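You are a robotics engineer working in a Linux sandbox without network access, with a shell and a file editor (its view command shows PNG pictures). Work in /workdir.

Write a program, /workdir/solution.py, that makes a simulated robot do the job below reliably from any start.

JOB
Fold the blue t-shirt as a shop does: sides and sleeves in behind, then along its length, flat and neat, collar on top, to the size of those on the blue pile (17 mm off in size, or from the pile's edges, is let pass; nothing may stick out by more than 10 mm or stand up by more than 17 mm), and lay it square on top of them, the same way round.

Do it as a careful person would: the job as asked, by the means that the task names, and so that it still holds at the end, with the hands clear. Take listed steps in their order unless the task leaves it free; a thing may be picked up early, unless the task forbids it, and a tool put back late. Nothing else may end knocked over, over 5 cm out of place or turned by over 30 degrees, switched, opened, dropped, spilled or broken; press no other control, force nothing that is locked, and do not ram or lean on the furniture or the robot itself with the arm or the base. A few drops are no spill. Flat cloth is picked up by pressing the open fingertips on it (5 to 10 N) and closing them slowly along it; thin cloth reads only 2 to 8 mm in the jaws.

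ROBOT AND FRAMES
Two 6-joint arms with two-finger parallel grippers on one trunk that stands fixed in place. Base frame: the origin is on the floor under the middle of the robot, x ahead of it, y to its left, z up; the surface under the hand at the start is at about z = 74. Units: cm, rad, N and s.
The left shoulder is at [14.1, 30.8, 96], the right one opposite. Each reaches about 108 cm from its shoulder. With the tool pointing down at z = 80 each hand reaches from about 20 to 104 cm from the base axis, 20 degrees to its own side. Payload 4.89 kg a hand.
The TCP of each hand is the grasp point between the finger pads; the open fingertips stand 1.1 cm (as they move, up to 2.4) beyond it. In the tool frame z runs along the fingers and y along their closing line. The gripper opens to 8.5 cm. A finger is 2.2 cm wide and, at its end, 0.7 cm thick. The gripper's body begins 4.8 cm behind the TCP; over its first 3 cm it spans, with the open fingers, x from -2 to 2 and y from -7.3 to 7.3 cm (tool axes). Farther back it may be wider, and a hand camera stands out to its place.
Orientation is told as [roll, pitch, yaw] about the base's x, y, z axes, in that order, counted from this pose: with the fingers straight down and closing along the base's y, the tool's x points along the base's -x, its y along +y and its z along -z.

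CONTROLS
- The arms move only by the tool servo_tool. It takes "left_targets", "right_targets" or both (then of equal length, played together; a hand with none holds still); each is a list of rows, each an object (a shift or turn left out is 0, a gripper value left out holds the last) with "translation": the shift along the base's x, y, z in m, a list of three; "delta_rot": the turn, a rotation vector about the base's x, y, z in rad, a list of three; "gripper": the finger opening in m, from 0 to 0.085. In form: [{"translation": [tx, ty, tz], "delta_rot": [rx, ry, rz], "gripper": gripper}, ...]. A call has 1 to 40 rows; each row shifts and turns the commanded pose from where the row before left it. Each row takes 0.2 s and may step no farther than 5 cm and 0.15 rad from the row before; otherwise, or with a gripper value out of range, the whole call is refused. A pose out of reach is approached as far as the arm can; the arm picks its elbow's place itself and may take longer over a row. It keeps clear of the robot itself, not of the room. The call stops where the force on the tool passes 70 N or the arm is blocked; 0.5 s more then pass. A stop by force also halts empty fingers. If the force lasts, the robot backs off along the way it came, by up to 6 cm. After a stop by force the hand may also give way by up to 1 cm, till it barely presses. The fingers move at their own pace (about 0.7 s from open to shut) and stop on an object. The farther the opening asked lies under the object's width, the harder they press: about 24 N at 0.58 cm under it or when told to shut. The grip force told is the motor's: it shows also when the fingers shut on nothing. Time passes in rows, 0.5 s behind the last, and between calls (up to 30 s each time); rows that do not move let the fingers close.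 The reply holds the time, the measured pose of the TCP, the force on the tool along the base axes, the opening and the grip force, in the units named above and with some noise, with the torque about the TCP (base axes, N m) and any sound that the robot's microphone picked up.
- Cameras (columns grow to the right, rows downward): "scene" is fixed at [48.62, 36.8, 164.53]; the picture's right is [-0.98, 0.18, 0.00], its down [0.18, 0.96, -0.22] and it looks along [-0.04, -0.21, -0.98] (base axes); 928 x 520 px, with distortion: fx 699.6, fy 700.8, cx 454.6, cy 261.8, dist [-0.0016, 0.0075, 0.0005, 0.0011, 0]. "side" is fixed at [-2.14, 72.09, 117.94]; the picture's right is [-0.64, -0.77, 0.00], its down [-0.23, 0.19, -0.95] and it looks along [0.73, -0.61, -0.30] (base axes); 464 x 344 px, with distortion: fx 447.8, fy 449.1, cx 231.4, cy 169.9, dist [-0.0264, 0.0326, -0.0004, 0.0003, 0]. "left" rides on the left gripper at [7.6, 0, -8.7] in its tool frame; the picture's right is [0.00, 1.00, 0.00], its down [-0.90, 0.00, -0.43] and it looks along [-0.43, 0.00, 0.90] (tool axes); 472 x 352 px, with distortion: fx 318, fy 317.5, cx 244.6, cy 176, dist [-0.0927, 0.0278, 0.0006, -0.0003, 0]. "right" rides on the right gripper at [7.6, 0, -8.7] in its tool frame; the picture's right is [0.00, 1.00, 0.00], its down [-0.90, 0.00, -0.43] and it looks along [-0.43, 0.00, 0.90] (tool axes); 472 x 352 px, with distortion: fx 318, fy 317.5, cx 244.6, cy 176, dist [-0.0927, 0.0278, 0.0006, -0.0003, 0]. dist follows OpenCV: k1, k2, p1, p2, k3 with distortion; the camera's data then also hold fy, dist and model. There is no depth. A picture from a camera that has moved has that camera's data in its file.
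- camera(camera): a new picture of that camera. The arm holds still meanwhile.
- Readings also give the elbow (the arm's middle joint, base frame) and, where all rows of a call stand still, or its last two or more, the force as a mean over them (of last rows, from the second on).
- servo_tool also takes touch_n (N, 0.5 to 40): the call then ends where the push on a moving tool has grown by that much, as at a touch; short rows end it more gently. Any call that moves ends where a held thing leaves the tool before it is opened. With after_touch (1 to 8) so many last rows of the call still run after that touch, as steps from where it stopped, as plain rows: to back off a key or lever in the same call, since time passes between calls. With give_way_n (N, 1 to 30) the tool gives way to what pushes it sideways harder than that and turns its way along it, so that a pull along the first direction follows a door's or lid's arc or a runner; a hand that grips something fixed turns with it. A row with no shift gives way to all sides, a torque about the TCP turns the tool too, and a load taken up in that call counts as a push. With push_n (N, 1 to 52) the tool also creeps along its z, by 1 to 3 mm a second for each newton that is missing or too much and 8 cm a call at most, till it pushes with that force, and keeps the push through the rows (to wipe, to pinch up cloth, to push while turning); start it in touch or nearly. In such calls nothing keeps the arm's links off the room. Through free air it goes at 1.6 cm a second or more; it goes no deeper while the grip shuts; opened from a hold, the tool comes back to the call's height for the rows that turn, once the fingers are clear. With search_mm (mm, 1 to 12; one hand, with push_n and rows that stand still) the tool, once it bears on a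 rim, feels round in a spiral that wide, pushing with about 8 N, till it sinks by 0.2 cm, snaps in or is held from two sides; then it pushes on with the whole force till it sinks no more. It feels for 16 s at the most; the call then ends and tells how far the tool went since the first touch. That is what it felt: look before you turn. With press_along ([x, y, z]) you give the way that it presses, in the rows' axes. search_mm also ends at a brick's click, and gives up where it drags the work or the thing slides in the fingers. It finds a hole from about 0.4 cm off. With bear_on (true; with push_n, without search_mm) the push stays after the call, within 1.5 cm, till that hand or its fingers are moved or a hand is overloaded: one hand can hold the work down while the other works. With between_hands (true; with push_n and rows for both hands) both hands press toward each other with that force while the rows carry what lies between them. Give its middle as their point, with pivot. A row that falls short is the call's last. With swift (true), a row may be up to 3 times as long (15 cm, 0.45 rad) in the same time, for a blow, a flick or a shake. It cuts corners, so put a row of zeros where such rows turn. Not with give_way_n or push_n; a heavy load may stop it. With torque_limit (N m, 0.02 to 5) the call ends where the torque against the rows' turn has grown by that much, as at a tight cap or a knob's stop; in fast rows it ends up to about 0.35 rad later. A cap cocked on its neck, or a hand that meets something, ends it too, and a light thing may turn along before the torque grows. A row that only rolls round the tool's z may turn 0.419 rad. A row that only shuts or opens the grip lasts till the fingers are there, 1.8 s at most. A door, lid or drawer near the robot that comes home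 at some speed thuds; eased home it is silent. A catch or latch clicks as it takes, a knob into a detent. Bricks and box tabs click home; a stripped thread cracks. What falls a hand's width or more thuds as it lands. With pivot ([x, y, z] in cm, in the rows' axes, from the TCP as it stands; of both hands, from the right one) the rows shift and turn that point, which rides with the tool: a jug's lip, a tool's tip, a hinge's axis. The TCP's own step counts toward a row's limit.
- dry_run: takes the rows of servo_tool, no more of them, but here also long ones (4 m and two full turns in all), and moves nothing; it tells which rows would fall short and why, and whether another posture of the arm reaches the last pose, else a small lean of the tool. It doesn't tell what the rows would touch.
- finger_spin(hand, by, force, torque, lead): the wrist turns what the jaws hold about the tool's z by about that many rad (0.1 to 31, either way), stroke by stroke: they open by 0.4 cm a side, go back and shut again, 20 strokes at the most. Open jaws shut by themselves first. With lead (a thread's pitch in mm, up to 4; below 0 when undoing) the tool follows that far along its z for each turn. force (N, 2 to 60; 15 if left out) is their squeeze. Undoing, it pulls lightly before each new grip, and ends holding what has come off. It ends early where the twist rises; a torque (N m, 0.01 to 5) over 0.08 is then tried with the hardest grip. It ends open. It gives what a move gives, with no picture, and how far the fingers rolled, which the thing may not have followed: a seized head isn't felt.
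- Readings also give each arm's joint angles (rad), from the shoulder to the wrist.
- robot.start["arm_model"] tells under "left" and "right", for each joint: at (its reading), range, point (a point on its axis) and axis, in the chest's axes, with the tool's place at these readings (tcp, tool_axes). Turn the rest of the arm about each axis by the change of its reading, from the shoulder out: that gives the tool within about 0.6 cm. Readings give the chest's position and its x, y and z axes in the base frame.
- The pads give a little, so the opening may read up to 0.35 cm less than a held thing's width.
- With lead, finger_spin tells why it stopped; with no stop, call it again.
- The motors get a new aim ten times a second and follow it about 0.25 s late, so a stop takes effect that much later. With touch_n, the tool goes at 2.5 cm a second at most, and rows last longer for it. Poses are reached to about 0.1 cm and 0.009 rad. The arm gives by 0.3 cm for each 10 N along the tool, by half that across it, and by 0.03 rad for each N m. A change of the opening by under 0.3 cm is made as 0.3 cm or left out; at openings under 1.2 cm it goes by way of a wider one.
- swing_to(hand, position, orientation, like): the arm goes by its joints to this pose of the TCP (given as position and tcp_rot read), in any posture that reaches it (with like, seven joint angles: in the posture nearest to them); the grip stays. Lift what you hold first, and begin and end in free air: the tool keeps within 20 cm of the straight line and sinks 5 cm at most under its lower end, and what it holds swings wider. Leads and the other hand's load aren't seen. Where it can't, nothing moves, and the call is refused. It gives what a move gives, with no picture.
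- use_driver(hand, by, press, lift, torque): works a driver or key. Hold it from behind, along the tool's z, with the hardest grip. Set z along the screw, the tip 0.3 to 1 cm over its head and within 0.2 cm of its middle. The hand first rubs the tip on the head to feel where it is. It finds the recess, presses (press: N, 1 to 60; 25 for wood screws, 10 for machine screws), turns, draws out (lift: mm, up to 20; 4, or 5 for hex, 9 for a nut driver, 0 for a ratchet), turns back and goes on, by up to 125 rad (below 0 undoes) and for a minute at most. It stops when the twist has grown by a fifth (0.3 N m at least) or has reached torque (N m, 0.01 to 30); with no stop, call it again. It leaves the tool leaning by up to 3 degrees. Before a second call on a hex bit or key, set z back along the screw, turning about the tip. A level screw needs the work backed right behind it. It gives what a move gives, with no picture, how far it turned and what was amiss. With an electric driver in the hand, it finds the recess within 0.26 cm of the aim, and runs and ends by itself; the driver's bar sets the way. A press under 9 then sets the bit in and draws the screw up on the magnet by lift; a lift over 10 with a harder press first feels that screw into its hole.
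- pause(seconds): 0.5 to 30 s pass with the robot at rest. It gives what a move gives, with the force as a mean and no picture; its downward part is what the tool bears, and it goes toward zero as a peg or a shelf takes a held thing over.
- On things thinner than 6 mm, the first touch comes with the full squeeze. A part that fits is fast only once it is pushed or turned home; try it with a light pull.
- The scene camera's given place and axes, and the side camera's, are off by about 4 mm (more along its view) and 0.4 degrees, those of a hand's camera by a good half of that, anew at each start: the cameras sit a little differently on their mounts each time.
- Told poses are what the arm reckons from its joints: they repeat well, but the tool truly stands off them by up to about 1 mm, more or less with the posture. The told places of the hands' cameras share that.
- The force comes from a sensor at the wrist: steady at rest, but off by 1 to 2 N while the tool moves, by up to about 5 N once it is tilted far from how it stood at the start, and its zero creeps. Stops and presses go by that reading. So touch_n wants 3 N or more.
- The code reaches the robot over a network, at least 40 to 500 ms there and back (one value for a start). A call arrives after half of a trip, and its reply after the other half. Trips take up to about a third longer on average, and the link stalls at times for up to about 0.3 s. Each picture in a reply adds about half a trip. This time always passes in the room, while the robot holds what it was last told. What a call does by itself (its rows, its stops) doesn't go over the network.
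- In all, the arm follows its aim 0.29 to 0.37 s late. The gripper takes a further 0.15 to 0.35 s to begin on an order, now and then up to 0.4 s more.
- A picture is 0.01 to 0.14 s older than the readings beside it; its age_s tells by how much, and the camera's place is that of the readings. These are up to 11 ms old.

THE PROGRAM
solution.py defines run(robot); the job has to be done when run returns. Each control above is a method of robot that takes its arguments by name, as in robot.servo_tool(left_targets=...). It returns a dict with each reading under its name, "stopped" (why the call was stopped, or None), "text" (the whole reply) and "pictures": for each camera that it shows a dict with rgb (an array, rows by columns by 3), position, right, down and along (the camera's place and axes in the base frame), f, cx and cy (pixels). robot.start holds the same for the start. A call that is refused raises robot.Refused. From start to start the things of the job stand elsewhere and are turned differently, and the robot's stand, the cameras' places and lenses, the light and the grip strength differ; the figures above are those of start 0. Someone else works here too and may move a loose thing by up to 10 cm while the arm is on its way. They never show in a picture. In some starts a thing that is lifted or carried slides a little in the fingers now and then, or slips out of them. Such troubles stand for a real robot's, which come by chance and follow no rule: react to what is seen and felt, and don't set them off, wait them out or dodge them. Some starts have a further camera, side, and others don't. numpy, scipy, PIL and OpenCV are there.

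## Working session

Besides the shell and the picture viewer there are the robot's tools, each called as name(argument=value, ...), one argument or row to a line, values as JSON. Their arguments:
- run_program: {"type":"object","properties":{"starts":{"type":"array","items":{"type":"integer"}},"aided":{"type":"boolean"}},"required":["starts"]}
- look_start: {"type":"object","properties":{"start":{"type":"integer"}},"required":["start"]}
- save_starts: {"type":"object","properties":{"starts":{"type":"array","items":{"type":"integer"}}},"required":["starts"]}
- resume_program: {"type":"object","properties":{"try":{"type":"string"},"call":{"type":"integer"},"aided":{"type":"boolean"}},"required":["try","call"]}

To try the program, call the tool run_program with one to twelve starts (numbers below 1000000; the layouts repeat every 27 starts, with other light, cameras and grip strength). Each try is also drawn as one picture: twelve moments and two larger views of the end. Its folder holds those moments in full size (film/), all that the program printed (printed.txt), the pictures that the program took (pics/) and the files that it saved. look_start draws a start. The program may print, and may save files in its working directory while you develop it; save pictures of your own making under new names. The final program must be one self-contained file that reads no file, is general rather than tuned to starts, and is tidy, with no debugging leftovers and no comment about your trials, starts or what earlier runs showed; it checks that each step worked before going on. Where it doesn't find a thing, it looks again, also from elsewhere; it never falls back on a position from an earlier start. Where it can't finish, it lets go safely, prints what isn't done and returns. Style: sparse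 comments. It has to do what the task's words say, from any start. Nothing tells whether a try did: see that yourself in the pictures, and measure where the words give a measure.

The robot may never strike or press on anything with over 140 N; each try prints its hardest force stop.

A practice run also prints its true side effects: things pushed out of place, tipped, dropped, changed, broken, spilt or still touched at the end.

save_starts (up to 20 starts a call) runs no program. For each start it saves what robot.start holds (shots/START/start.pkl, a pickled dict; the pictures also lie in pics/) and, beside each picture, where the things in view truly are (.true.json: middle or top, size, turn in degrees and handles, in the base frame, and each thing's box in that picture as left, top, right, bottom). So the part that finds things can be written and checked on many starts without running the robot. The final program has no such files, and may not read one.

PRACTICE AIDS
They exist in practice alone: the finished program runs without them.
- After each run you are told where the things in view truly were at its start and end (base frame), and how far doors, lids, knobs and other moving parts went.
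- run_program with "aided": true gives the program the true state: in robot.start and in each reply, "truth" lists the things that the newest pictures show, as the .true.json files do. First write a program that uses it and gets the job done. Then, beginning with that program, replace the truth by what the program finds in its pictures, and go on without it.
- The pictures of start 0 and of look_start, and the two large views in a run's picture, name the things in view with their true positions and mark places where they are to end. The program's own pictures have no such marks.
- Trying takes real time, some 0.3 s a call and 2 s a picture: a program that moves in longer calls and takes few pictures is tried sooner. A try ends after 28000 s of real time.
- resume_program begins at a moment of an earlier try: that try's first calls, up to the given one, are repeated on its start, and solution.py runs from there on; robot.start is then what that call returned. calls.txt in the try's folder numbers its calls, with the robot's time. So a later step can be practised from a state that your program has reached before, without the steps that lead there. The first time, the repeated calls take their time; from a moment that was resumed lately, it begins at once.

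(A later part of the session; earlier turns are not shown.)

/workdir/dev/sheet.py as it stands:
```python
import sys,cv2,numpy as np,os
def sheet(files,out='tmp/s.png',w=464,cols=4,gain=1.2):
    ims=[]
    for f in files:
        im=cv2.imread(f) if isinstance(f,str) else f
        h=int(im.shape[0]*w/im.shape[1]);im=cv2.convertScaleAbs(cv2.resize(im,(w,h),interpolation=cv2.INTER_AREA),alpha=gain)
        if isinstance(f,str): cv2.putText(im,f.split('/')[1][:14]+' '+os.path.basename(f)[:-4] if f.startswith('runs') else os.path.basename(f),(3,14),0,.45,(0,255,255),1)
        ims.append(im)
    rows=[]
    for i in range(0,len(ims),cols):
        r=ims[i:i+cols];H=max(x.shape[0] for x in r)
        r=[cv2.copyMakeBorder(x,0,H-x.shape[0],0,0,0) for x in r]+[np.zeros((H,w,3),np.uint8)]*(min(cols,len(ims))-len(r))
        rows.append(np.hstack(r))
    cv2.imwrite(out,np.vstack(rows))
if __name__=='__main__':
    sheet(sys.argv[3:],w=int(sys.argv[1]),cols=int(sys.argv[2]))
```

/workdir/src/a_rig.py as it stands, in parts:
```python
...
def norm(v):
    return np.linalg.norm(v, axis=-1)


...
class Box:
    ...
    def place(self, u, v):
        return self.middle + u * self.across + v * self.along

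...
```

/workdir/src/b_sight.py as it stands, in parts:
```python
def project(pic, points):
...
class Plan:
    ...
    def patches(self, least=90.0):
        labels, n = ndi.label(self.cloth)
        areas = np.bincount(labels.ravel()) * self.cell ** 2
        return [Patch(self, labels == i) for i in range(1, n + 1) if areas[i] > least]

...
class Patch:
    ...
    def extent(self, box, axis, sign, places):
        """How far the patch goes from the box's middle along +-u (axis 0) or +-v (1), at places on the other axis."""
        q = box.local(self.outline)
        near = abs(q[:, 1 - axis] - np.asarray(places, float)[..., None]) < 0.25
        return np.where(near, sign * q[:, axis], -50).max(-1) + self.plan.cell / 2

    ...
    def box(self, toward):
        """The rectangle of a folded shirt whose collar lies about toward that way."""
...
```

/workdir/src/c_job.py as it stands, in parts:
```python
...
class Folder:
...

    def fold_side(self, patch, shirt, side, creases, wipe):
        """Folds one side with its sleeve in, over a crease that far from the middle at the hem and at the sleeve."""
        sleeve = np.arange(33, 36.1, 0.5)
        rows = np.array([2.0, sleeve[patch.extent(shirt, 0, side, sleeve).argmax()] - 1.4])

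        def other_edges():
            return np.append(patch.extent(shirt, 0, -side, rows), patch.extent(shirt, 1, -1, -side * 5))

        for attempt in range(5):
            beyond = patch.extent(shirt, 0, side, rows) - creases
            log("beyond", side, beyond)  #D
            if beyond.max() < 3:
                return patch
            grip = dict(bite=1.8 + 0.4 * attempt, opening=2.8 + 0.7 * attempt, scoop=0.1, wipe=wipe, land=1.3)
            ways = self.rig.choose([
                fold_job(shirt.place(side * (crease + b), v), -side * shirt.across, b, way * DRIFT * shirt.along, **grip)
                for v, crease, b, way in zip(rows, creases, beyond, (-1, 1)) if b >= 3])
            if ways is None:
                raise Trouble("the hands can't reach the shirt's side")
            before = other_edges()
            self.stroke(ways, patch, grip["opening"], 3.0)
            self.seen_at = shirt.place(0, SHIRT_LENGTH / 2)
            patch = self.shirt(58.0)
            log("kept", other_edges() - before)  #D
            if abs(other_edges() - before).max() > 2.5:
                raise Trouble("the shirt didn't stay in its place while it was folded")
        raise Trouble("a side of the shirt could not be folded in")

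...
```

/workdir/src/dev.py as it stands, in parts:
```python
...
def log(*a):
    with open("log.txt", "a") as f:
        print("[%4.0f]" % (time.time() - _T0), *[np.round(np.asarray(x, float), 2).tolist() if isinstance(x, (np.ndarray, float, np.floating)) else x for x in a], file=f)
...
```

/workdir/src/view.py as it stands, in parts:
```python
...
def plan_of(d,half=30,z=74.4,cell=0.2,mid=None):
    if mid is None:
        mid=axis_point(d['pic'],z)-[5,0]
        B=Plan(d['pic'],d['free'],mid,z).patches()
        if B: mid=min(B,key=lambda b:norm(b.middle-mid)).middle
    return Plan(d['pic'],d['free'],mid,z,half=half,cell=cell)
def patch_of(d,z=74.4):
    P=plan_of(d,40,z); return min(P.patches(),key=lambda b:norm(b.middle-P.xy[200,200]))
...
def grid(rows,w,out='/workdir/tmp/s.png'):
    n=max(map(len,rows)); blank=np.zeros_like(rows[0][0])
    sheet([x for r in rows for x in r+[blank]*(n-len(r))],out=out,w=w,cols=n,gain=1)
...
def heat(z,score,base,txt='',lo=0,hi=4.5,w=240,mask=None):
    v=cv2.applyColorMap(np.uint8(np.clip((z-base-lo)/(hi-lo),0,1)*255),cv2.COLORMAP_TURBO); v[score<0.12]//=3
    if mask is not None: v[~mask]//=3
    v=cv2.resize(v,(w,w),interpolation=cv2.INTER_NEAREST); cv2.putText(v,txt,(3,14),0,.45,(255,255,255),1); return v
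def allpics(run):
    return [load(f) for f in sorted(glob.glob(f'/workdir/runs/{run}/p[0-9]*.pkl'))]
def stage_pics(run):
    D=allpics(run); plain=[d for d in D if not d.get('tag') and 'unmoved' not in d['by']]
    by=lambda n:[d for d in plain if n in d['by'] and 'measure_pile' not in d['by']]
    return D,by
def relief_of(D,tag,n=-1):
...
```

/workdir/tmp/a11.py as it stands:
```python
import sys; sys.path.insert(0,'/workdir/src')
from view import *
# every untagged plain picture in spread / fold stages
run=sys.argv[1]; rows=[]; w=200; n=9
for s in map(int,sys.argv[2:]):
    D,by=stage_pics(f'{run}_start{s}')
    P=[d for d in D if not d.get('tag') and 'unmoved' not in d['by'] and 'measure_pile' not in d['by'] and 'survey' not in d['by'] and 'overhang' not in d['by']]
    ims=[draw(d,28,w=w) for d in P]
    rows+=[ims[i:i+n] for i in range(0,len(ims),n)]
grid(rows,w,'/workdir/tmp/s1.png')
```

View /workdir/tmp/s1.png

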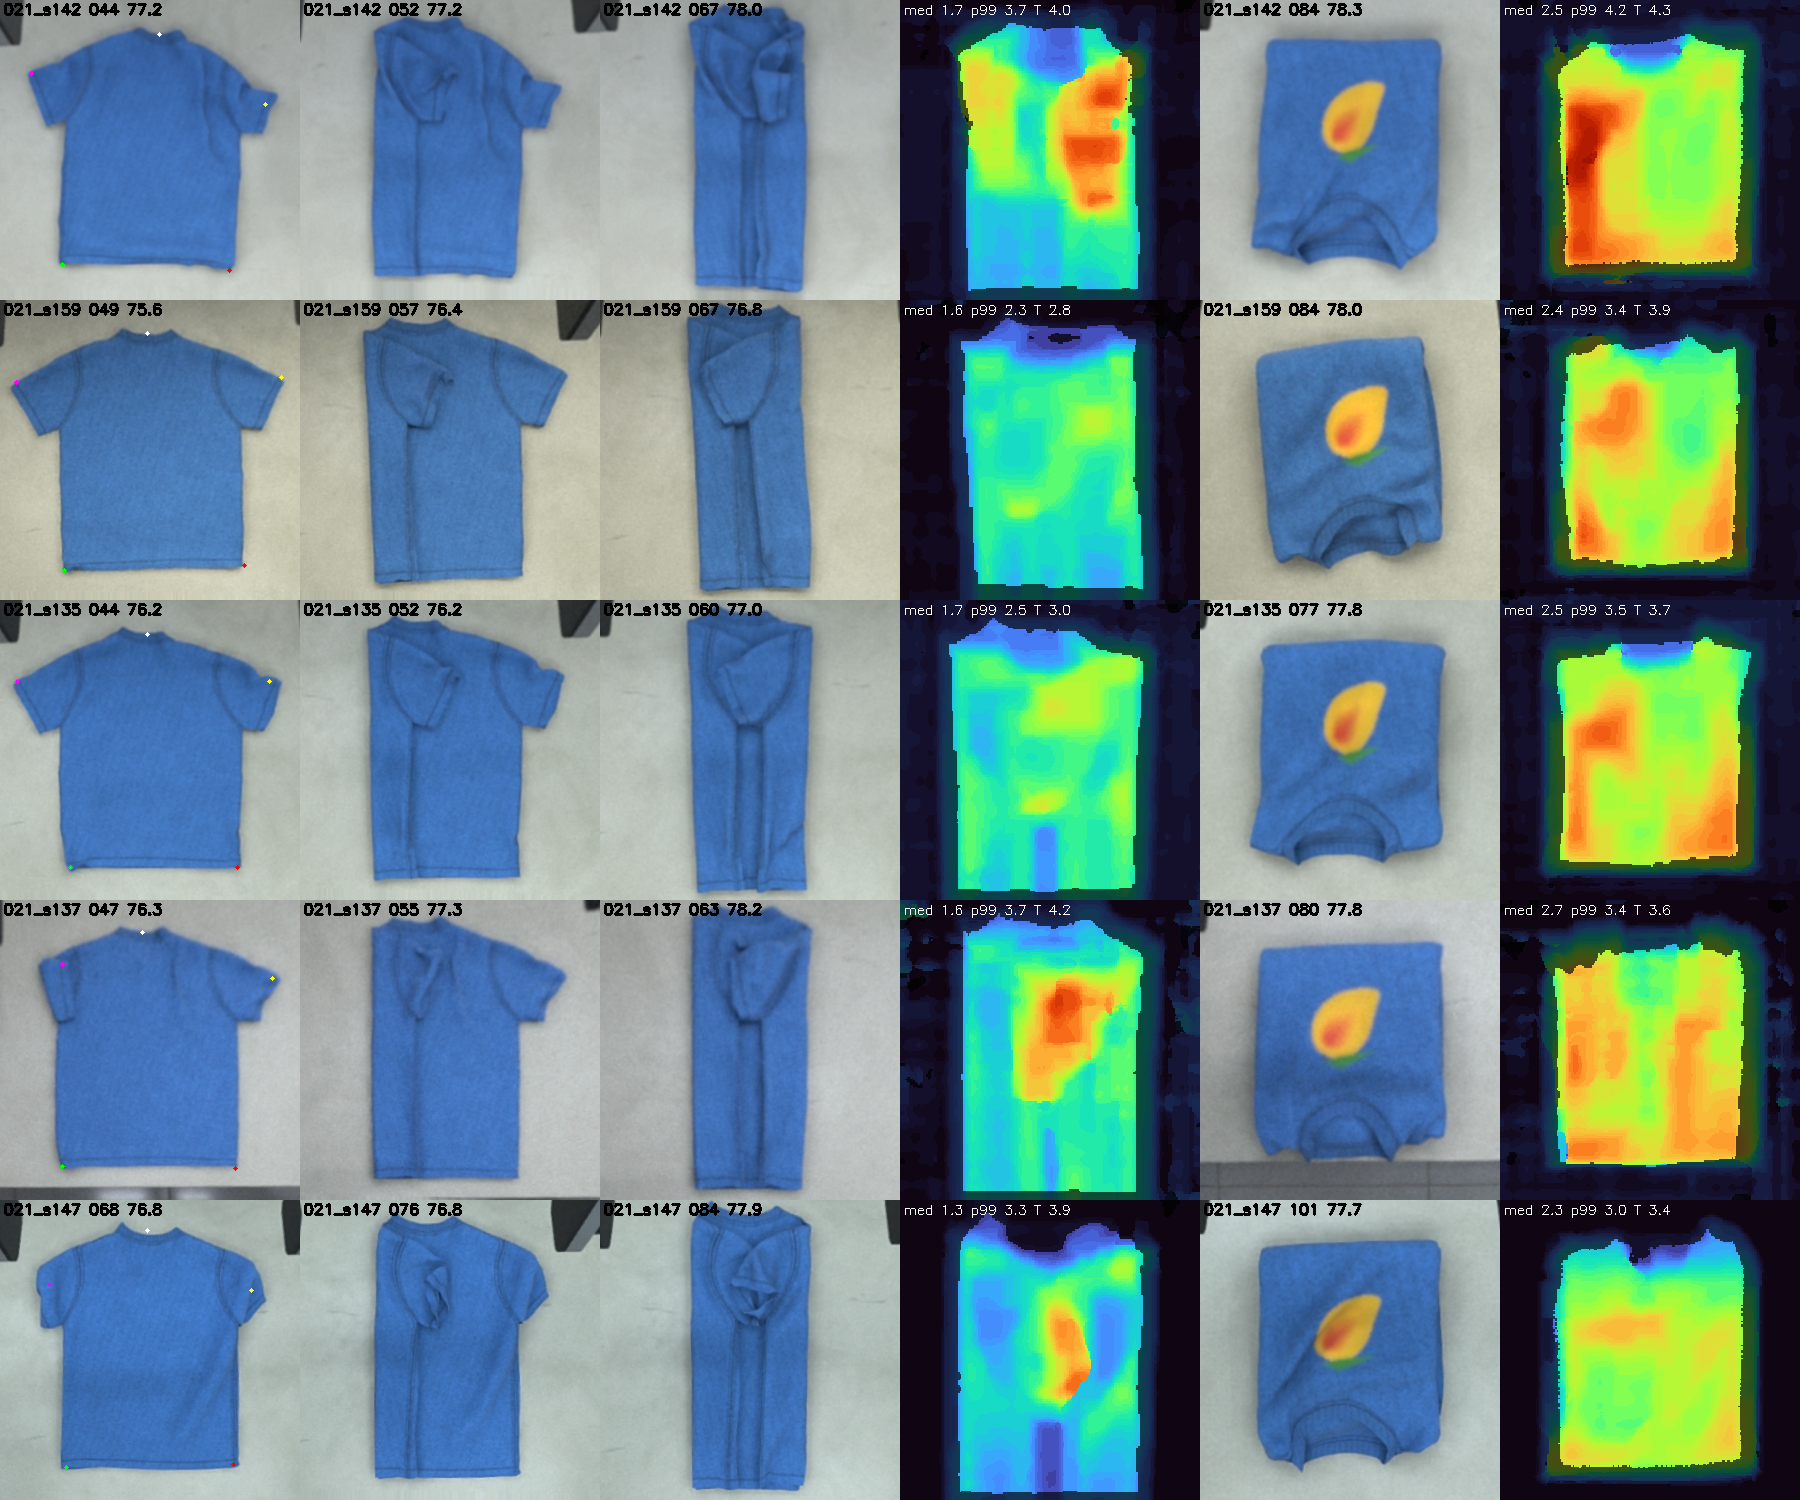

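View /workdir/tmp/s2.png

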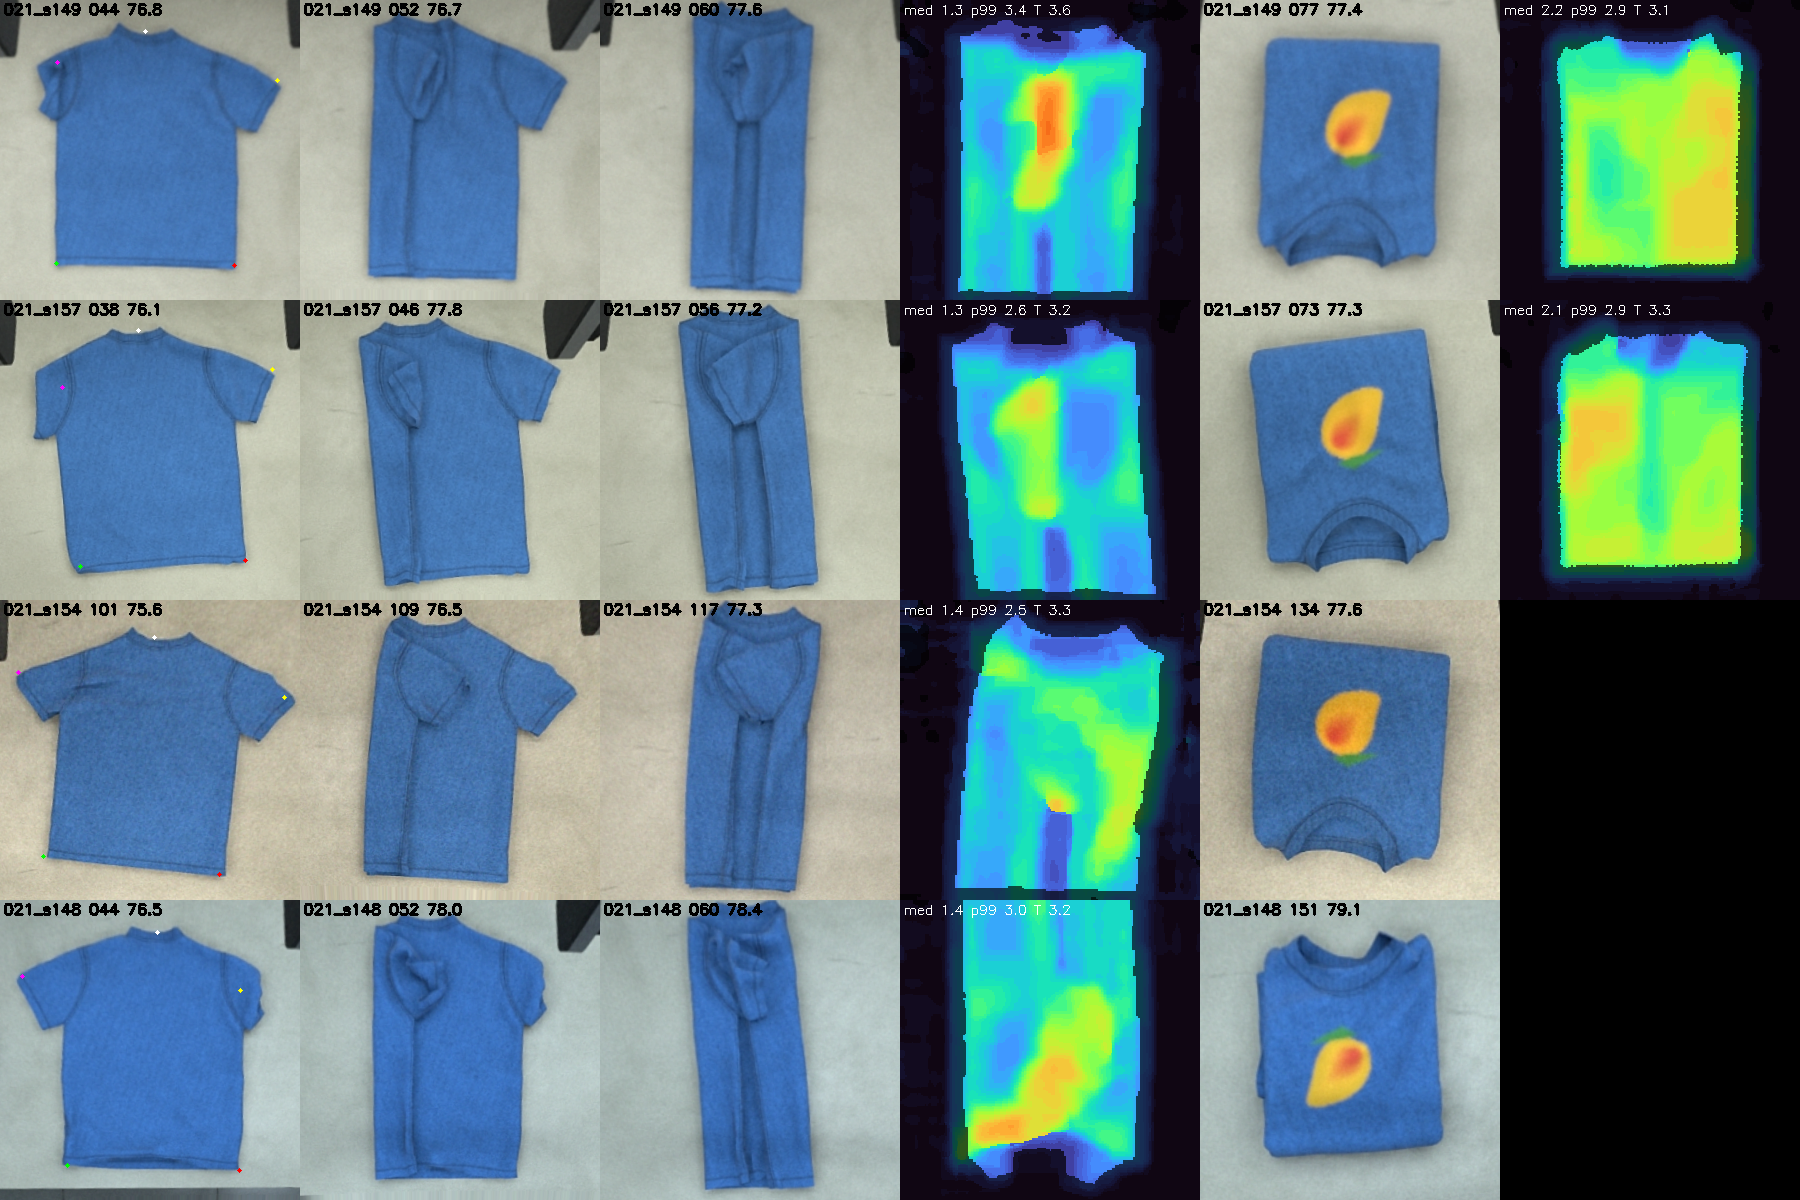

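```bash
cd /workdir; cat > tmp/a12.py <<'EOF'
import sys,re; sys.path.insert(0,'/workdir/src')
from view import *
out=[]
for run in sys.argv[1:]:
    for folder in sorted(glob.glob(f'runs/{run}_start*')):
        D=allpics(folder[5:])
        R=[relief_of(D,t) for t in ('line_up','check','smooth')]
        if any(r is None for r in R): continue
        f=lambda r:(np.median(r['z'][r['m']]),np.percentile(r['z'][r['m']],99)-np.median(r['z'][r['m']]),r['top'])
        out.append((f(R[0])[1],folder[5:]+' L%d '%(int(folder.split('start')[1])%27)+' | '.join('med %.1f +%.1f T %.1f'%f(r) for r in R)))
for _,l in sorted(out): print(l)
EOF
time python3 tmp/a12.py 019 020 021; grep -v "^\[....\] #" runs/021_start142/log.txt | grep -E "beyond|kept|flat|trouble" | cut -c1-150; ls -d runs/0{17,18,19,20,21}_start* | awk -F start '$2%27==2 || $2%27==13 || $2%27==15'
```

```text
019_start35 L8 med 2.8 +0.5 T 3.2 | med 2.7 +1.0 T 3.9 | med 2.6 +0.6 T 3.3
020_start122 L14 med 3.0 +0.5 T 3.3 | med 2.9 +1.3 T 4.5 | med 2.8 +0.8 T 3.7
019_start110 L2 med 2.7 +0.6 T 3.8 | med 2.7 +1.4 T 4.3 | med 2.5 +1.1 T 3.8
020_start109 L1 med 2.1 +0.7 T 3.6 | med 2.2 +1.0 T 4.0 | med 1.9 +1.1 T 3.6
021_start137 L2 med 2.7 +0.7 T 3.6 | med 2.8 +1.1 T 4.3 | med 2.7 +0.6 T 3.3
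021_start147 L12 med 2.3 +0.7 T 3.4 | med 2.3 +1.1 T 4.0 | med 2.2 +0.4 T 3.1
021_start149 L14 med 2.2 +0.7 T 3.1 | med 2.5 +1.2 T 4.3 | med 2.2 +0.6 T 3.5
019_start36 L9 med 2.5 +0.8 T 3.7 | med 2.3 +1.1 T 4.1 | med 2.2 +0.9 T 3.6
019_start40 L13 med 2.2 +0.8 T 3.4 | med 2.2 +1.6 T 4.4 | med 2.0 +1.0 T 3.5
021_start157 L22 med 2.1 +0.8 T 3.3 | med 2.3 +1.2 T 4.0 | med 2.1 +0.8 T 3.3
019_start49 L22 med 2.1 +0.9 T 3.2 | med 2.3 +1.3 T 4.0 | med 2.1 +1.0 T 3.4
020_start115 L7 med 2.9 +0.9 T 3.6 | med 2.9 +1.6 T 4.4 | med 2.8 +1.1 T 3.8
019_start50 L23 med 1.8 +1.0 T 3.7 | med 1.8 +1.4 T 4.2 | med 1.6 +0.9 T 3.2
020_start108 L0 med 2.3 +1.0 T 3.7 | med 2.3 +1.1 T 3.8 | med 2.2 +0.8 T 3.3
020_start111 L3 med 2.0 +1.0 T 3.5 | med 2.2 +1.2 T 4.3 | med 2.0 +1.1 T 3.7
020_start120 L12 med 2.7 +1.0 T 3.7 | med 2.9 +1.5 T 4.8 | med 2.7 +1.4 T 4.2
021_start135 L0 med 2.5 +1.0 T 3.7 | med 2.7 +1.4 T 4.3 | med 2.4 +0.7 T 3.3
021_start159 L24 med 2.4 +1.0 T 3.9 | med 2.6 +1.2 T 4.1 | med 2.4 +0.7 T 3.1
019_start53 L26 med 2.4 +1.1 T 3.7 | med 2.4 +1.5 T 4.3 | med 2.2 +0.9 T 3.5
020_start128 L20 med 2.5 +1.1 T 3.7 | med 2.6 +1.2 T 4.1 | med 2.5 +1.3 T 3.9
019_start52 L25 med 2.0 +1.2 T 3.7 | med 2.0 +1.4 T 4.1 | med 1.9 +1.2 T 3.7
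020_start113 L5 med 2.3 +1.2 T 3.8 | med 2.4 +1.4 T 4.5 | med 2.3 +1.0 T 3.8
020_start125 L17 med 2.8 +1.2 T 3.7 | med 2.8 +1.5 T 4.5 | med 2.9 +1.2 T 3.9
019_start38 L11 med 2.6 +1.3 T 3.9 | med 2.6 +1.7 T 4.6 | med 2.4 +1.1 T 3.6
019_start33 L6 med 2.4 +1.4 T 3.9 | med 2.3 +1.9 T 4.6 | med 2.2 +1.3 T 3.8
019_start31 L4 med 2.2 +1.5 T 4.1 | med 2.2 +1.2 T 4.2 | med 2.1 +0.8 T 3.5
021_start142 L7 med 2.5 +1.7 T 4.3 | med 2.3 +2.2 T 5.0 | med 2.2 +1.7 T 4.1
020_start123 L15 med 2.3 +1.8 T 4.7 | med 2.5 +1.5 T 4.8 | med 2.5 +1.4 T 4.4
[ 410] flat? [3.14, 3.36, 3.33, 1.34, -0.69, -2.68, -3.89] 41.52 [0.61, 0.8, 0.92, 0.92, 0.88, 0.81] [20.96, 11.9] 1126.96
[ 469] flat? [5.32, 3.24, 2.09, 1.56, 1.01, 1.01, 0.85] 41.47 [0.78, 0.83, 0.87, 0.96, 0.96, 0.87] [19.22, 20.68] 1163.64
[ 834] flat? [1.38, 1.38, 1.18, 0.98, 1.18, 1.38, 1.38] 42.05 [0.88, 0.94, 0.99, 0.99, 0.96, 0.92] [22.78, 21.52] 1335.32
[ 884] flat? [0.74, 0.74, 0.54, 0.54, 0.54, 0.34, 0.74] 41.84 [0.88, 0.93, 0.99, 0.99, 0.96, 0.91] [22.82, 21.74] 1350.44
[ 884] beyond 1 [7.02, 13.49]
[1018] kept [0.08, 0.09, 0.91]
[1018] beyond 1 [-1.07, -0.41]
[1018] beyond -1 [7.48, 11.23]
[1100] kept [0.01, 0.01, 0.01]
[1100] beyond -1 [7.07, 8.62]
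[1284] kept [0.2, 0.6, 0.0]
[1284] beyond -1 [0.27, -0.99]
runs/017_start83
runs/017_start94
runs/017_start96
runs/019_start110
runs/019_start40
runs/019_start42
runs/020_start123
runs/021_start137
runs/021_start148
runs/021_start150
real	0m11.266s
user	0m6.560s
sys	0m0.839s
```

```bash
cd /workdir; grep -E "\] strip" runs/0{16,17,18,19,20,21}_start*/log.txt | awk '{a=$(NF-2); if (a>90||a<-90) print}' | cut -c1-120; awk '/2691\] strip/,/2882\] package/' runs/021_start148/log.txt | cut -c1-220; python3 tmp/a11.py 021 150 154
```

```text
runs/017_start89/log.txt:[2833] strip [59.37, -1.16] -174.43 17.71 42.92
runs/018_start45/log.txt:[1654] strip [68.28, -0.09] 179.0 17.81 43.22
runs/021_start148/log.txt:[2582] strip [76.27, -9.82] -178.66 17.01 43.82
runs/021_start148/log.txt:[2691] strip [69.95, -7.77] -177.42 17.13 43.25
[2691] strip [69.95, -7.77] -177.42 17.13 43.25
[2701] #144 t=338.9 n=13  ('l', [51.27, -0.16, 82.81], 5.24, [2.4, -0.4, -1.3]) ('r', [52.15, -16.61, 82.83], 5.24, [0.3, -0.2, 0.0])
[2703] #145 pic right ([68.8, -8.3, 74.8], 77.2)
[2703] changed 0.03 2048
[2714] #146 t=340.7 n=4  ('r', [52.11, -16.63, 76.96], 5.24, [0.3, 0.1, -0.4]) ('l', [51.22, -0.06, 76.97], 5.24, [2.6, -1.2, -1.3])
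[2757] #147 t=343.5 n=7  ('r', [54.32, -16.07, 76.88], 0.44, [-0.5, -0.3, 5.5]) ('l', [53.42, -0.25, 76.76], 0.4, [1.2, -0.6, 2.7])
[2827] #148 t=347.9 n=17  ('r', [90.47, -15.44, 78.59], 0.44, [0.0, 0.0, 0.2]) ('l', [90.03, 0.67, 78.73], 0.4, [2.8, 0.0, -1.6])
[2873] #149 t=351.7 n=12  ('r', [96.63, -15.22, 82.71], 3.04, [-0.1, 0.0, -0.4]) ('l', [96.07, 0.98, 82.66], 2.99, [1.3, -1.0, -1.6])
[2879] #150 t=356.8 n=17  ('l', [42.13, 41.95, 112.1], 8.51, [0.8, 0.4, 0.3]) ('r', [79.08, -11.13, 106.79], 8.51, [0.0, -0.4, -0.3])
[2882] #151 pic right ([82.7, -7.9, 75.4], 79.1)
[2882] package [83.91, -8.01] 2.38 17.63 21.83 [1.1, -2.79] 0.91 0.42
```

View /workdir/tmp/s1.png

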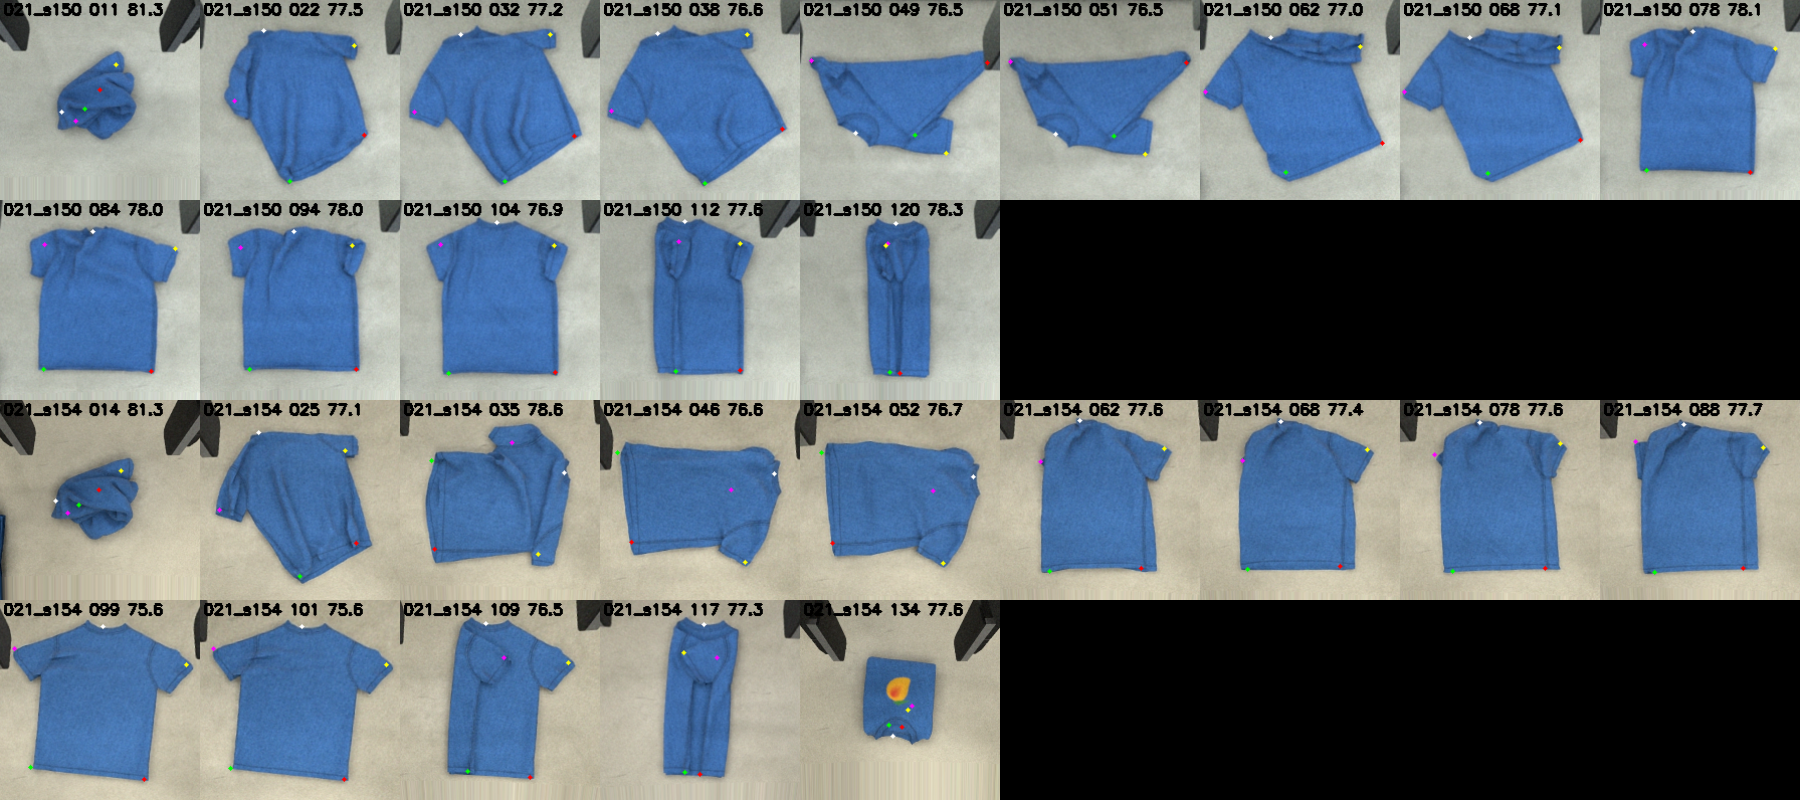

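```bash
cd /workdir; cat > tmp/t22.py <<'EOF'
import sys,re,time; sys.path.insert(0,'/workdir/src')
from view import *
np.set_printoptions(precision=1,suppress=True,linewidth=200,floatmode='fixed')
def relief2(views, box, cell=0.25):
    u, v = np.meshgrid(np.arange(1.0 - box.width / 2, box.width / 2 - 1.0, cell), np.arange(1.0 - box.length / 2, box.length / 2 - 3.0, cell))
    xy = box.place(u[..., None], v[..., None])
    grains = []
    for pic, free in views:
        grey = np.log(pic["rgb"].astype(np.float32).sum(2) + 10)
        grain = cv2.GaussianBlur(grey, (0, 0), 0.8) - cv2.GaussianBlur(grey, (0, 0), 3.5)
        grains.append(grain * (free > 0) / np.sqrt(cv2.GaussianBlur(grain ** 2, (0, 0), 2.5) + 1e-5))
    levels, scores = box.top + np.arange(0, 6.5, 0.1), []
    for z in levels:
        seen = np.array([cv2.remap(grain, project(pic, np.dstack([xy, np.full(u.shape, z)])).astype(np.float32), None, cv2.INTER_LINEAR)
                         for (pic, _), grain in zip(views, grains)])
        together, apart = (cv2.GaussianBlur(x, (0, 0), WIN / cell) for x in (seen.sum(0) ** 2, (seen ** 2).sum(0)))
        scores.append((together - apart) / ((len(views) - 1) * apart + 1e-3))
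    z=ndi.median_filter(levels[np.argmax(scores, 0)],5); sc=np.max(scores, 0)
    return u,v,z,sc
WIN=float(sys.argv[1]); NV=[int(c) for c in sys.argv[2]]; out=[]; ims=[]
for folder in sorted(glob.glob('runs/02[01]_start*')+glob.glob('runs/019_start*')):
    D=allpics(folder[5:])
    if relief_of(D,'smooth') is None: continue
    line=folder[5:]
    for tag,base in (('line_up',74),('smooth',80.2)):
        V=[d for d in D if d.get('tag')==tag][-5:]; d=V[0]
        P=plan_of(d,30,base+1.5); p=min(P.patches(),key=lambda b:norm(b.middle-P.xy[150,150])); b=p.box(p.middle-p.motif); b.top=base
        t=time.time(); u,v,z,sc=relief2([(V[i]['pic'],V[i]['free']) for i in NV],b,0.2); t=time.time()-t
        R=relief_of(D,tag); zz=R['z'][R['m']]; ok=sc>0.2
        line+=' | old +%.1f new +%.1f max +%.1f med %.1f T %.1f (+%.1f) ok %.2f sc %.2f'%(np.percentile(zz,99)-np.median(zz),np.percentile(z[ok],99)-np.median(z[ok]),z[ok].max()-np.median(z[ok]),np.median(z[ok])-base,R['top'],R['top']-np.median(z[ok])+base,ok.mean(),np.median(sc))
        if tag=='smooth': ims.append(heat(z[::-1,::-1],sc[::-1,::-1]-.08,base,folder[5:],w=200))
    print(line,'%.1fs'%t)
grid([ims[i:i+8] for i in range(0,len(ims),8)],200,'/workdir/tmp/s1.png')
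EOF
python3 tmp/t22.py 0.6 01234
cat > tmp/t23.py <<'EOF'
import sys,re; sys.path.insert(0,'/workdir/src')
from view import *
np.set_printoptions(precision=1,suppress=True,linewidth=200,floatmode='fixed')
for folder in sorted(glob.glob('runs/02[01]_start*')):
    D,by=stage_pics(folder[5:]); F=by('fold_side')
    for d in F:
        p=patch_of(d)
        if p.area>850 or not p.whole: continue
        t=d['tee']; b=p.box(np.array(t['neck'][:2])-p.middle); rows=np.linspace(-19,15,9)
        print(folder[5:],d['f'][-7:-4],p.extent(b,0,1,rows)+p.extent(b,0,-1,rows),'bend',(p.extent(b,0,1,rows)-p.extent(b,0,-1,rows))/2)
EOF
python3 tmp/t23.py
```

```text
020_start108 060 [17.2 17.4 17.4 17.4 17.4 17.2 17.2 17.4 17.2] bend [ 0.1  0.1 -0.1 -0.0  0.0 -0.0  0.0 -0.0 -0.1]
020_start109 066 [16.8 17.2 17.4 17.4 17.4 17.6 17.8 18.0 18.0] bend [ 0.1  0.1 -0.0 -0.1 -0.1 -0.1 -0.0  0.1  0.0]
020_start111 060 [16.9 17.1 17.1 17.3 17.5 17.5 17.5 17.6 18.1] bend [ 0.1  0.1  0.0  0.0  0.0 -0.1  0.0  0.0  0.3]
020_start113 062 [17.0 16.9 17.1 17.3 17.3 17.2 17.2 17.3 17.4] bend [ 0.1  0.0  0.0 -0.2 -0.1 -0.1  0.0  0.0  0.1]
020_start115 054 [17.0 17.2 17.2 17.2 17.4 17.4 17.2 17.4 17.2] bend [ 0.2  0.1  0.1 -0.1 -0.2 -0.0  0.1  0.2 -0.1]
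020_start118 098 [16.9 17.3 17.2 17.3 17.5 17.5 17.9 18.3 18.9] bend [ 0.1  0.0 -0.0 -0.1 -0.1  0.0  0.1  0.0 -0.1]
020_start120 054 [16.6 16.8 17.0 17.2 17.0 17.0 16.8 17.2 17.4] bend [ 0.0  0.0  0.0  0.0  0.0 -0.1 -0.1  0.1 -0.1]
020_start122 060 [17.0 17.0 17.2 17.4 17.2 17.4 17.0 17.2 17.4] bend [-0.3 -0.1 -0.0  0.0  0.1 -0.0 -0.1 -0.0 -0.1]
020_start123 060 [17.1 17.1 17.5 17.5 17.5 17.3 17.3 17.3 17.3] bend [ 0.1 -0.1 -0.1  0.1  0.1  0.2 -0.0 -0.0 -0.2]
020_start125 060 [17.0 17.0 17.2 17.0 17.0 17.0 16.6 17.2 17.0] bend [ 0.3  0.1 -0.1 -0.1 -0.1  0.0  0.2  0.0  0.1]
020_start128 056 [17.4 17.6 17.8 17.6 17.6 18.0 17.6 17.8 18.6] bend [ 0.2  0.1  0.0 -0.1 -0.1 -0.1 -0.0  0.1  0.1]
020_start129 070 [17.3 17.5 17.7 17.5 17.3 17.3 17.1 17.5 17.9] bend [ 0.1 -0.0 -0.0  0.0  0.0 -0.0  0.0 -0.0 -0.1]
021_start135 060 [16.4 16.6 17.0 17.0 17.6 17.8 18.0 18.4 18.8] bend [-0.3 -0.0  0.0  0.0 -0.1  0.1 -0.0  0.0  0.0]
021_start137 063 [16.2 16.8 17.0 17.4 17.4 17.4 17.4 17.4 17.8] bend [ 0.1  0.1 -0.0 -0.0 -0.0  0.0  0.0  0.0 -0.1]
021_start138 099 [16.5 17.1 17.3 17.7 18.1 18.2 18.3 18.9 19.3] bend [ 0.3 -0.1 -0.0  0.1  0.0 -0.1 -0.0  0.0 -0.0]
021_start142 067 [16.2 16.6 17.0 16.8 16.8 17.0 16.8 16.6 16.8] bend [ 0.1  0.1  0.1 -0.0 -0.2 -0.1  0.2  0.1  0.4]
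021_start147 084 [17.2 17.2 17.4 17.4 17.4 17.8 17.6 18.0 18.0] bend [-0.0  0.0 -0.1 -0.0  0.0  0.1 -0.0  0.0  0.1]
021_start148 060 [16.3 16.1 16.5 16.3 16.3 16.1 16.1 16.3 15.7] bend [ 0.2  0.1 -0.0 -0.1 -0.1  0.0  0.1 -0.0  0.1]
021_start148 126 [16.6 16.6 16.8 16.8 16.8 17.0 17.2 17.2 17.2] bend [-0.1  0.0  0.0 -0.1 -0.1  0.1  0.1 -0.0 -0.1]
021_start149 060 [16.8 17.0 17.0 17.2 16.8 17.2 17.2 17.6 18.0] bend [-0.0  0.0 -0.1 -0.0  0.1 -0.0 -0.1  0.0 -0.0]
021_start150 120 [15.6 16.6 16.8 17.2 17.0 17.0 16.8 17.2 17.4] bend [-0.1  0.1  0.1  0.0  0.0 -0.1 -0.1  0.1  0.1]
021_start152 056 [16.3 16.5 16.7 16.7 16.2 15.6 15.1 14.8 14.5] bend [ 0.6  0.3 -0.1 -0.3 -0.2 -0.1  0.1  0.1  0.3]
021_start154 117 [17.1 17.6 18.1 18.2 18.1 17.7 18.1 18.5 18.4] bend [-0.2 -0.2 -0.1  0.1  0.1  0.2  0.1 -0.2 -0.5]
021_start157 056 [17.1 17.3 17.5 17.5 17.5 17.7 17.7 17.7 17.9] bend [ 0.0  0.1 -0.0 -0.0 -0.1  0.0  0.0 -0.0 -0.1]
021_start159 067 [16.8 17.0 17.1 16.8 16.6 16.6 16.4 17.1 17.1] bend [ 0.2  0.1  0.0  0.1 -0.1  0.1  0.1 -0.0 -0.1]Traceback (most recent call last):
  File "/workdir/tmp/t22.py", line 28, in <module>
    t=time.time(); u,v,z,sc=relief2([(V[i]['pic'],V[i]['free']) for i in NV],b,0.2); t=time.time()-t
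                                      ~^^^
IndexError: list index out of range
```

View /workdir/tmp/s1.png

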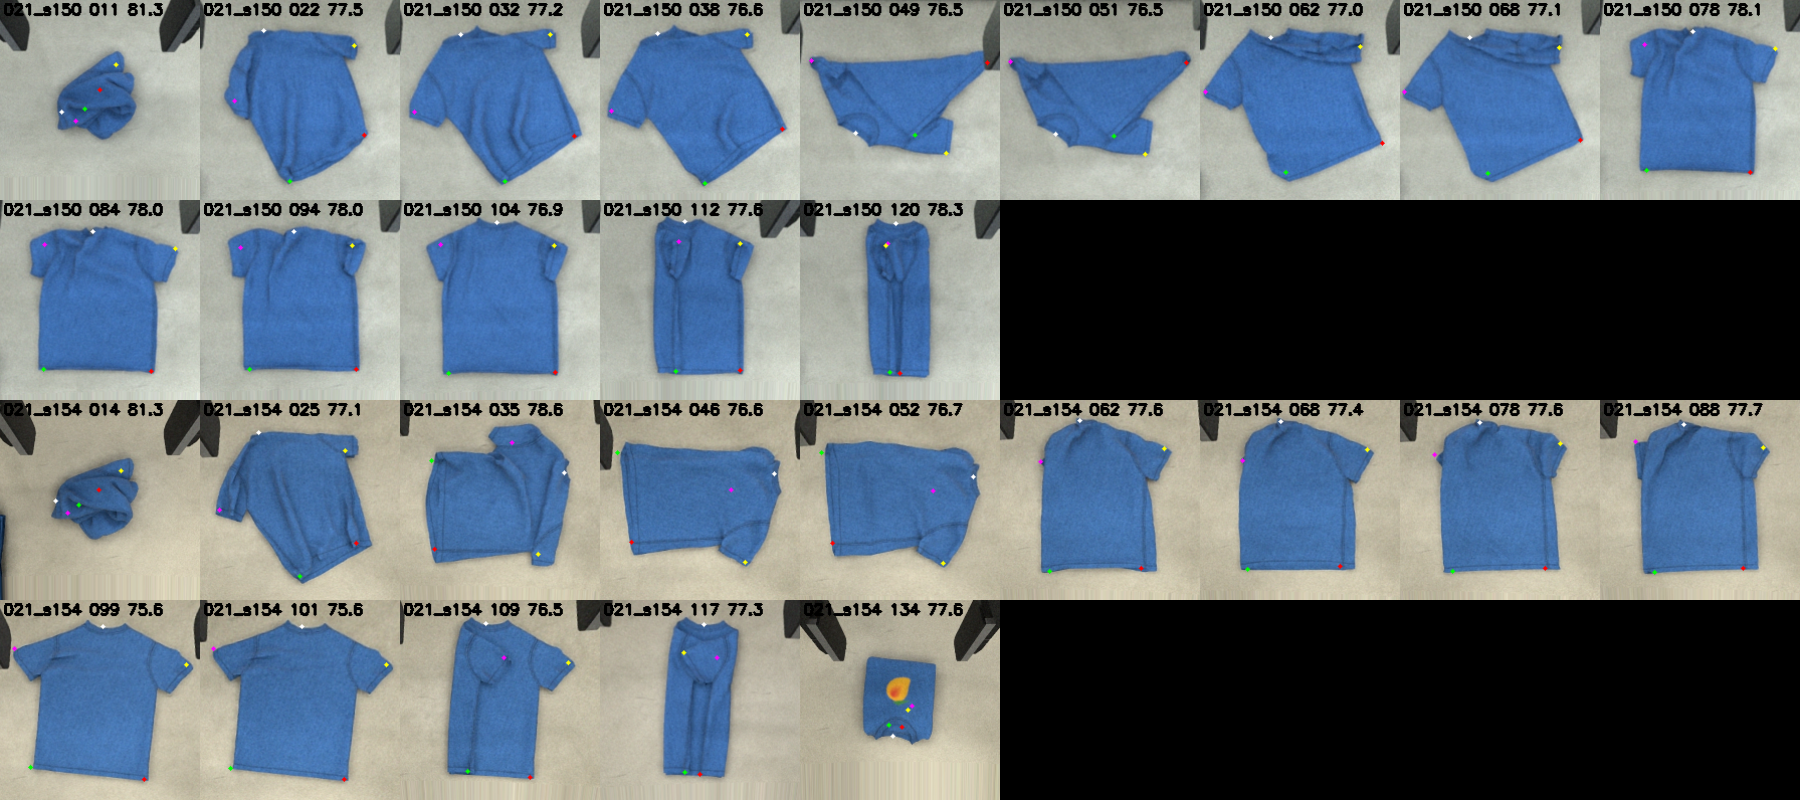

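```bash
cd /workdir; sed -i "s/V=\[d for d in D if d.get('tag')==tag\]\[-5:\]; d=V\[0\]/V=[d for d in D if d.get('tag')==tag][-5:]; V=[x for x in V if int(V[-1]['f'][-7:-4])-int(x['f'][-7:-4])<=8]; d=V[0]/; s/for i in NV\]/for i in NV if i<len(V)]/" tmp/t22.py; python3 tmp/t22.py 0.6 01234
```

```text
019_start110 | old +0.6 new +0.8 max +0.9 med 2.8 T 3.8 (+1.0) ok 1.00 sc 0.87 | old +1.1 new +1.1 max +1.2 med 2.6 T 3.8 (+1.2) ok 1.00 sc 0.87 0.2s
019_start31 | old +1.5 new +1.4 max +1.4 med 2.3 T 4.1 (+1.8) ok 1.00 sc 0.83 | old +0.8 new +0.9 max +1.0 med 2.2 T 3.5 (+1.3) ok 1.00 sc 0.86 0.2s
019_start33 | old +1.4 new +1.4 max +1.5 med 2.5 T 3.9 (+1.4) ok 1.00 sc 0.87 | old +1.3 new +1.3 max +1.4 med 2.3 T 3.8 (+1.5) ok 1.00 sc 0.89 0.2s
019_start35 | old +0.5 new +0.4 max +0.5 med 2.9 T 3.2 (+0.3) ok 1.00 sc 0.76 | old +0.6 new +0.9 max +0.9 med 2.6 T 3.3 (+0.7) ok 1.00 sc 0.76 0.2s
019_start36 | old +0.8 new +0.8 max +1.1 med 2.7 T 3.7 (+1.0) ok 1.00 sc 0.55 | old +0.9 new +1.2 max +1.4 med 2.3 T 3.6 (+1.3) ok 1.00 sc 0.53 0.2s
019_start38 | old +1.3 new +1.3 max +1.4 med 2.7 T 3.9 (+1.2) ok 0.99 sc 0.65 | old +1.1 new +1.2 max +1.4 med 2.5 T 3.6 (+1.1) ok 1.00 sc 0.63 0.2s
019_start40 | old +0.8 new +0.8 max +0.9 med 2.3 T 3.4 (+1.1) ok 1.00 sc 0.61 | old +1.0 new +1.2 max +1.3 med 2.1 T 3.5 (+1.4) ok 1.00 sc 0.59 0.2s
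019_start49 | old +0.9 new +0.9 max +1.0 med 2.2 T 3.2 (+1.0) ok 1.00 sc 0.69 | old +1.0 new +1.1 max +1.1 med 2.2 T 3.4 (+1.2) ok 1.00 sc 0.69 0.2s
019_start50 | old +1.0 new +1.2 max +1.4 med 1.8 T 3.7 (+1.9) ok 1.00 sc 0.82 | old +0.9 new +0.9 max +1.0 med 1.7 T 3.2 (+1.5) ok 1.00 sc 0.82 0.2s
019_start52 | old +1.2 new +1.2 max +1.3 med 2.1 T 3.7 (+1.6) ok 1.00 sc 0.83 | old +1.2 new +1.3 max +1.5 med 1.9 T 3.7 (+1.8) ok 1.00 sc 0.83 0.2s
019_start53 | old +1.1 new +1.1 max +1.1 med 2.5 T 3.7 (+1.2) ok 1.00 sc 0.86 | old +0.9 new +1.0 max +1.1 med 2.3 T 3.5 (+1.2) ok 1.00 sc 0.89 0.2s
020_start108 | old +1.0 new +1.0 max +1.1 med 2.4 T 3.7 (+1.3) ok 1.00 sc 0.83 | old +0.8 new +0.8 max +0.9 med 2.3 T 3.3 (+1.0) ok 1.00 sc 0.83 0.2s
020_start109 | old +0.7 new +0.7 max +0.7 med 2.2 T 3.6 (+1.4) ok 1.00 sc 0.86 | old +1.1 new +1.1 max +1.2 med 2.0 T 3.6 (+1.6) ok 1.00 sc 0.85 0.2s
020_start111 | old +1.0 new +1.0 max +1.1 med 2.1 T 3.5 (+1.4) ok 1.00 sc 0.86 | old +1.1 new +1.2 max +1.3 med 2.0 T 3.7 (+1.7) ok 1.00 sc 0.87 0.2s
020_start113 | old +1.2 new +1.2 max +1.2 med 2.4 T 3.8 (+1.4) ok 1.00 sc 0.72 | old +1.0 new +1.1 max +1.3 med 2.4 T 3.8 (+1.4) ok 1.00 sc 0.76 0.2s
020_start115 | old +0.9 new +1.0 max +1.1 med 2.9 T 3.6 (+0.7) ok 1.00 sc 0.64 | old +1.1 new +1.2 max +1.2 med 2.9 T 3.8 (+0.9) ok 1.00 sc 0.63 0.2s
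020_start120 | old +1.0 new +1.0 max +1.0 med 2.8 T 3.7 (+0.9) ok 1.00 sc 0.82 | old +1.4 new +1.4 max +1.6 med 2.8 T 4.2 (+1.4) ok 1.00 sc 0.82 0.2s
020_start122 | old +0.5 new +0.5 max +0.6 med 3.1 T 3.3 (+0.2) ok 1.00 sc 0.65 | old +0.8 new +0.9 max +1.0 med 2.9 T 3.7 (+0.8) ok 1.00 sc 0.68 0.2s
020_start123 | old +1.8 new +1.6 max +1.9 med 2.5 T 4.7 (+2.2) ok 1.00 sc 0.85 | old +1.4 new +1.6 max +1.8 med 2.5 T 4.4 (+1.9) ok 1.00 sc 0.85 0.2s
020_start125 | old +1.2 new +1.2 max +1.3 med 2.9 T 3.7 (+0.8) ok 1.00 sc 0.62 | old +1.2 new +1.3 max +1.3 med 2.9 T 3.9 (+1.0) ok 1.00 sc 0.60 0.2s
020_start128 | old +1.1 new +1.0 max +1.1 med 2.7 T 3.7 (+1.0) ok 1.00 sc 0.77 | old +1.3 new +1.4 max +1.5 med 2.6 T 3.9 (+1.3) ok 1.00 sc 0.78 0.2s
021_start135 | old +1.0 new +1.0 max +1.1 med 2.6 T 3.7 (+1.1) ok 1.00 sc 0.82 | old +0.7 new +0.8 max +0.8 med 2.5 T 3.3 (+0.8) ok 1.00 sc 0.82 0.2s
021_start137 | old +0.7 new +0.6 max +0.9 med 2.9 T 3.6 (+0.7) ok 1.00 sc 0.68 | old +0.6 new +0.7 max +1.0 med 2.8 T 3.3 (+0.5) ok 1.00 sc 0.61 0.2s
021_start142 | old +1.7 new +1.7 max +1.8 med 2.6 T 4.3 (+1.7) ok 1.00 sc 0.88 | old +1.7 new +1.8 max +1.9 med 2.3 T 4.1 (+1.8) ok 1.00 sc 0.90 0.2s
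021_start147 | old +0.7 new +0.8 max +0.9 med 2.3 T 3.4 (+1.1) ok 1.00 sc 0.87 | old +0.4 new +0.5 max +0.6 med 2.3 T 3.1 (+0.8) ok 1.00 sc 0.89 0.2s
021_start149 | old +0.7 new +0.6 max +0.7 med 2.4 T 3.1 (+0.7) ok 1.00 sc 0.78 | old +0.6 new +0.8 max +1.0 med 2.3 T 3.5 (+1.2) ok 1.00 sc 0.77 0.2s
021_start157 | old +0.8 new +0.8 max +0.8 med 2.2 T 3.3 (+1.1) ok 1.00 sc 0.85 | old +0.8 new +0.8 max +0.9 med 2.2 T 3.3 (+1.1) ok 1.00 sc 0.87 0.2s
021_start159 | old +1.0 new +1.0 max +1.2 med 2.6 T 3.9 (+1.3) ok 1.00 sc 0.71 | old +0.7 new +0.7 max +0.9 med 2.5 T 3.1 (+0.6) ok 1.00 sc 0.69 0.2s
```

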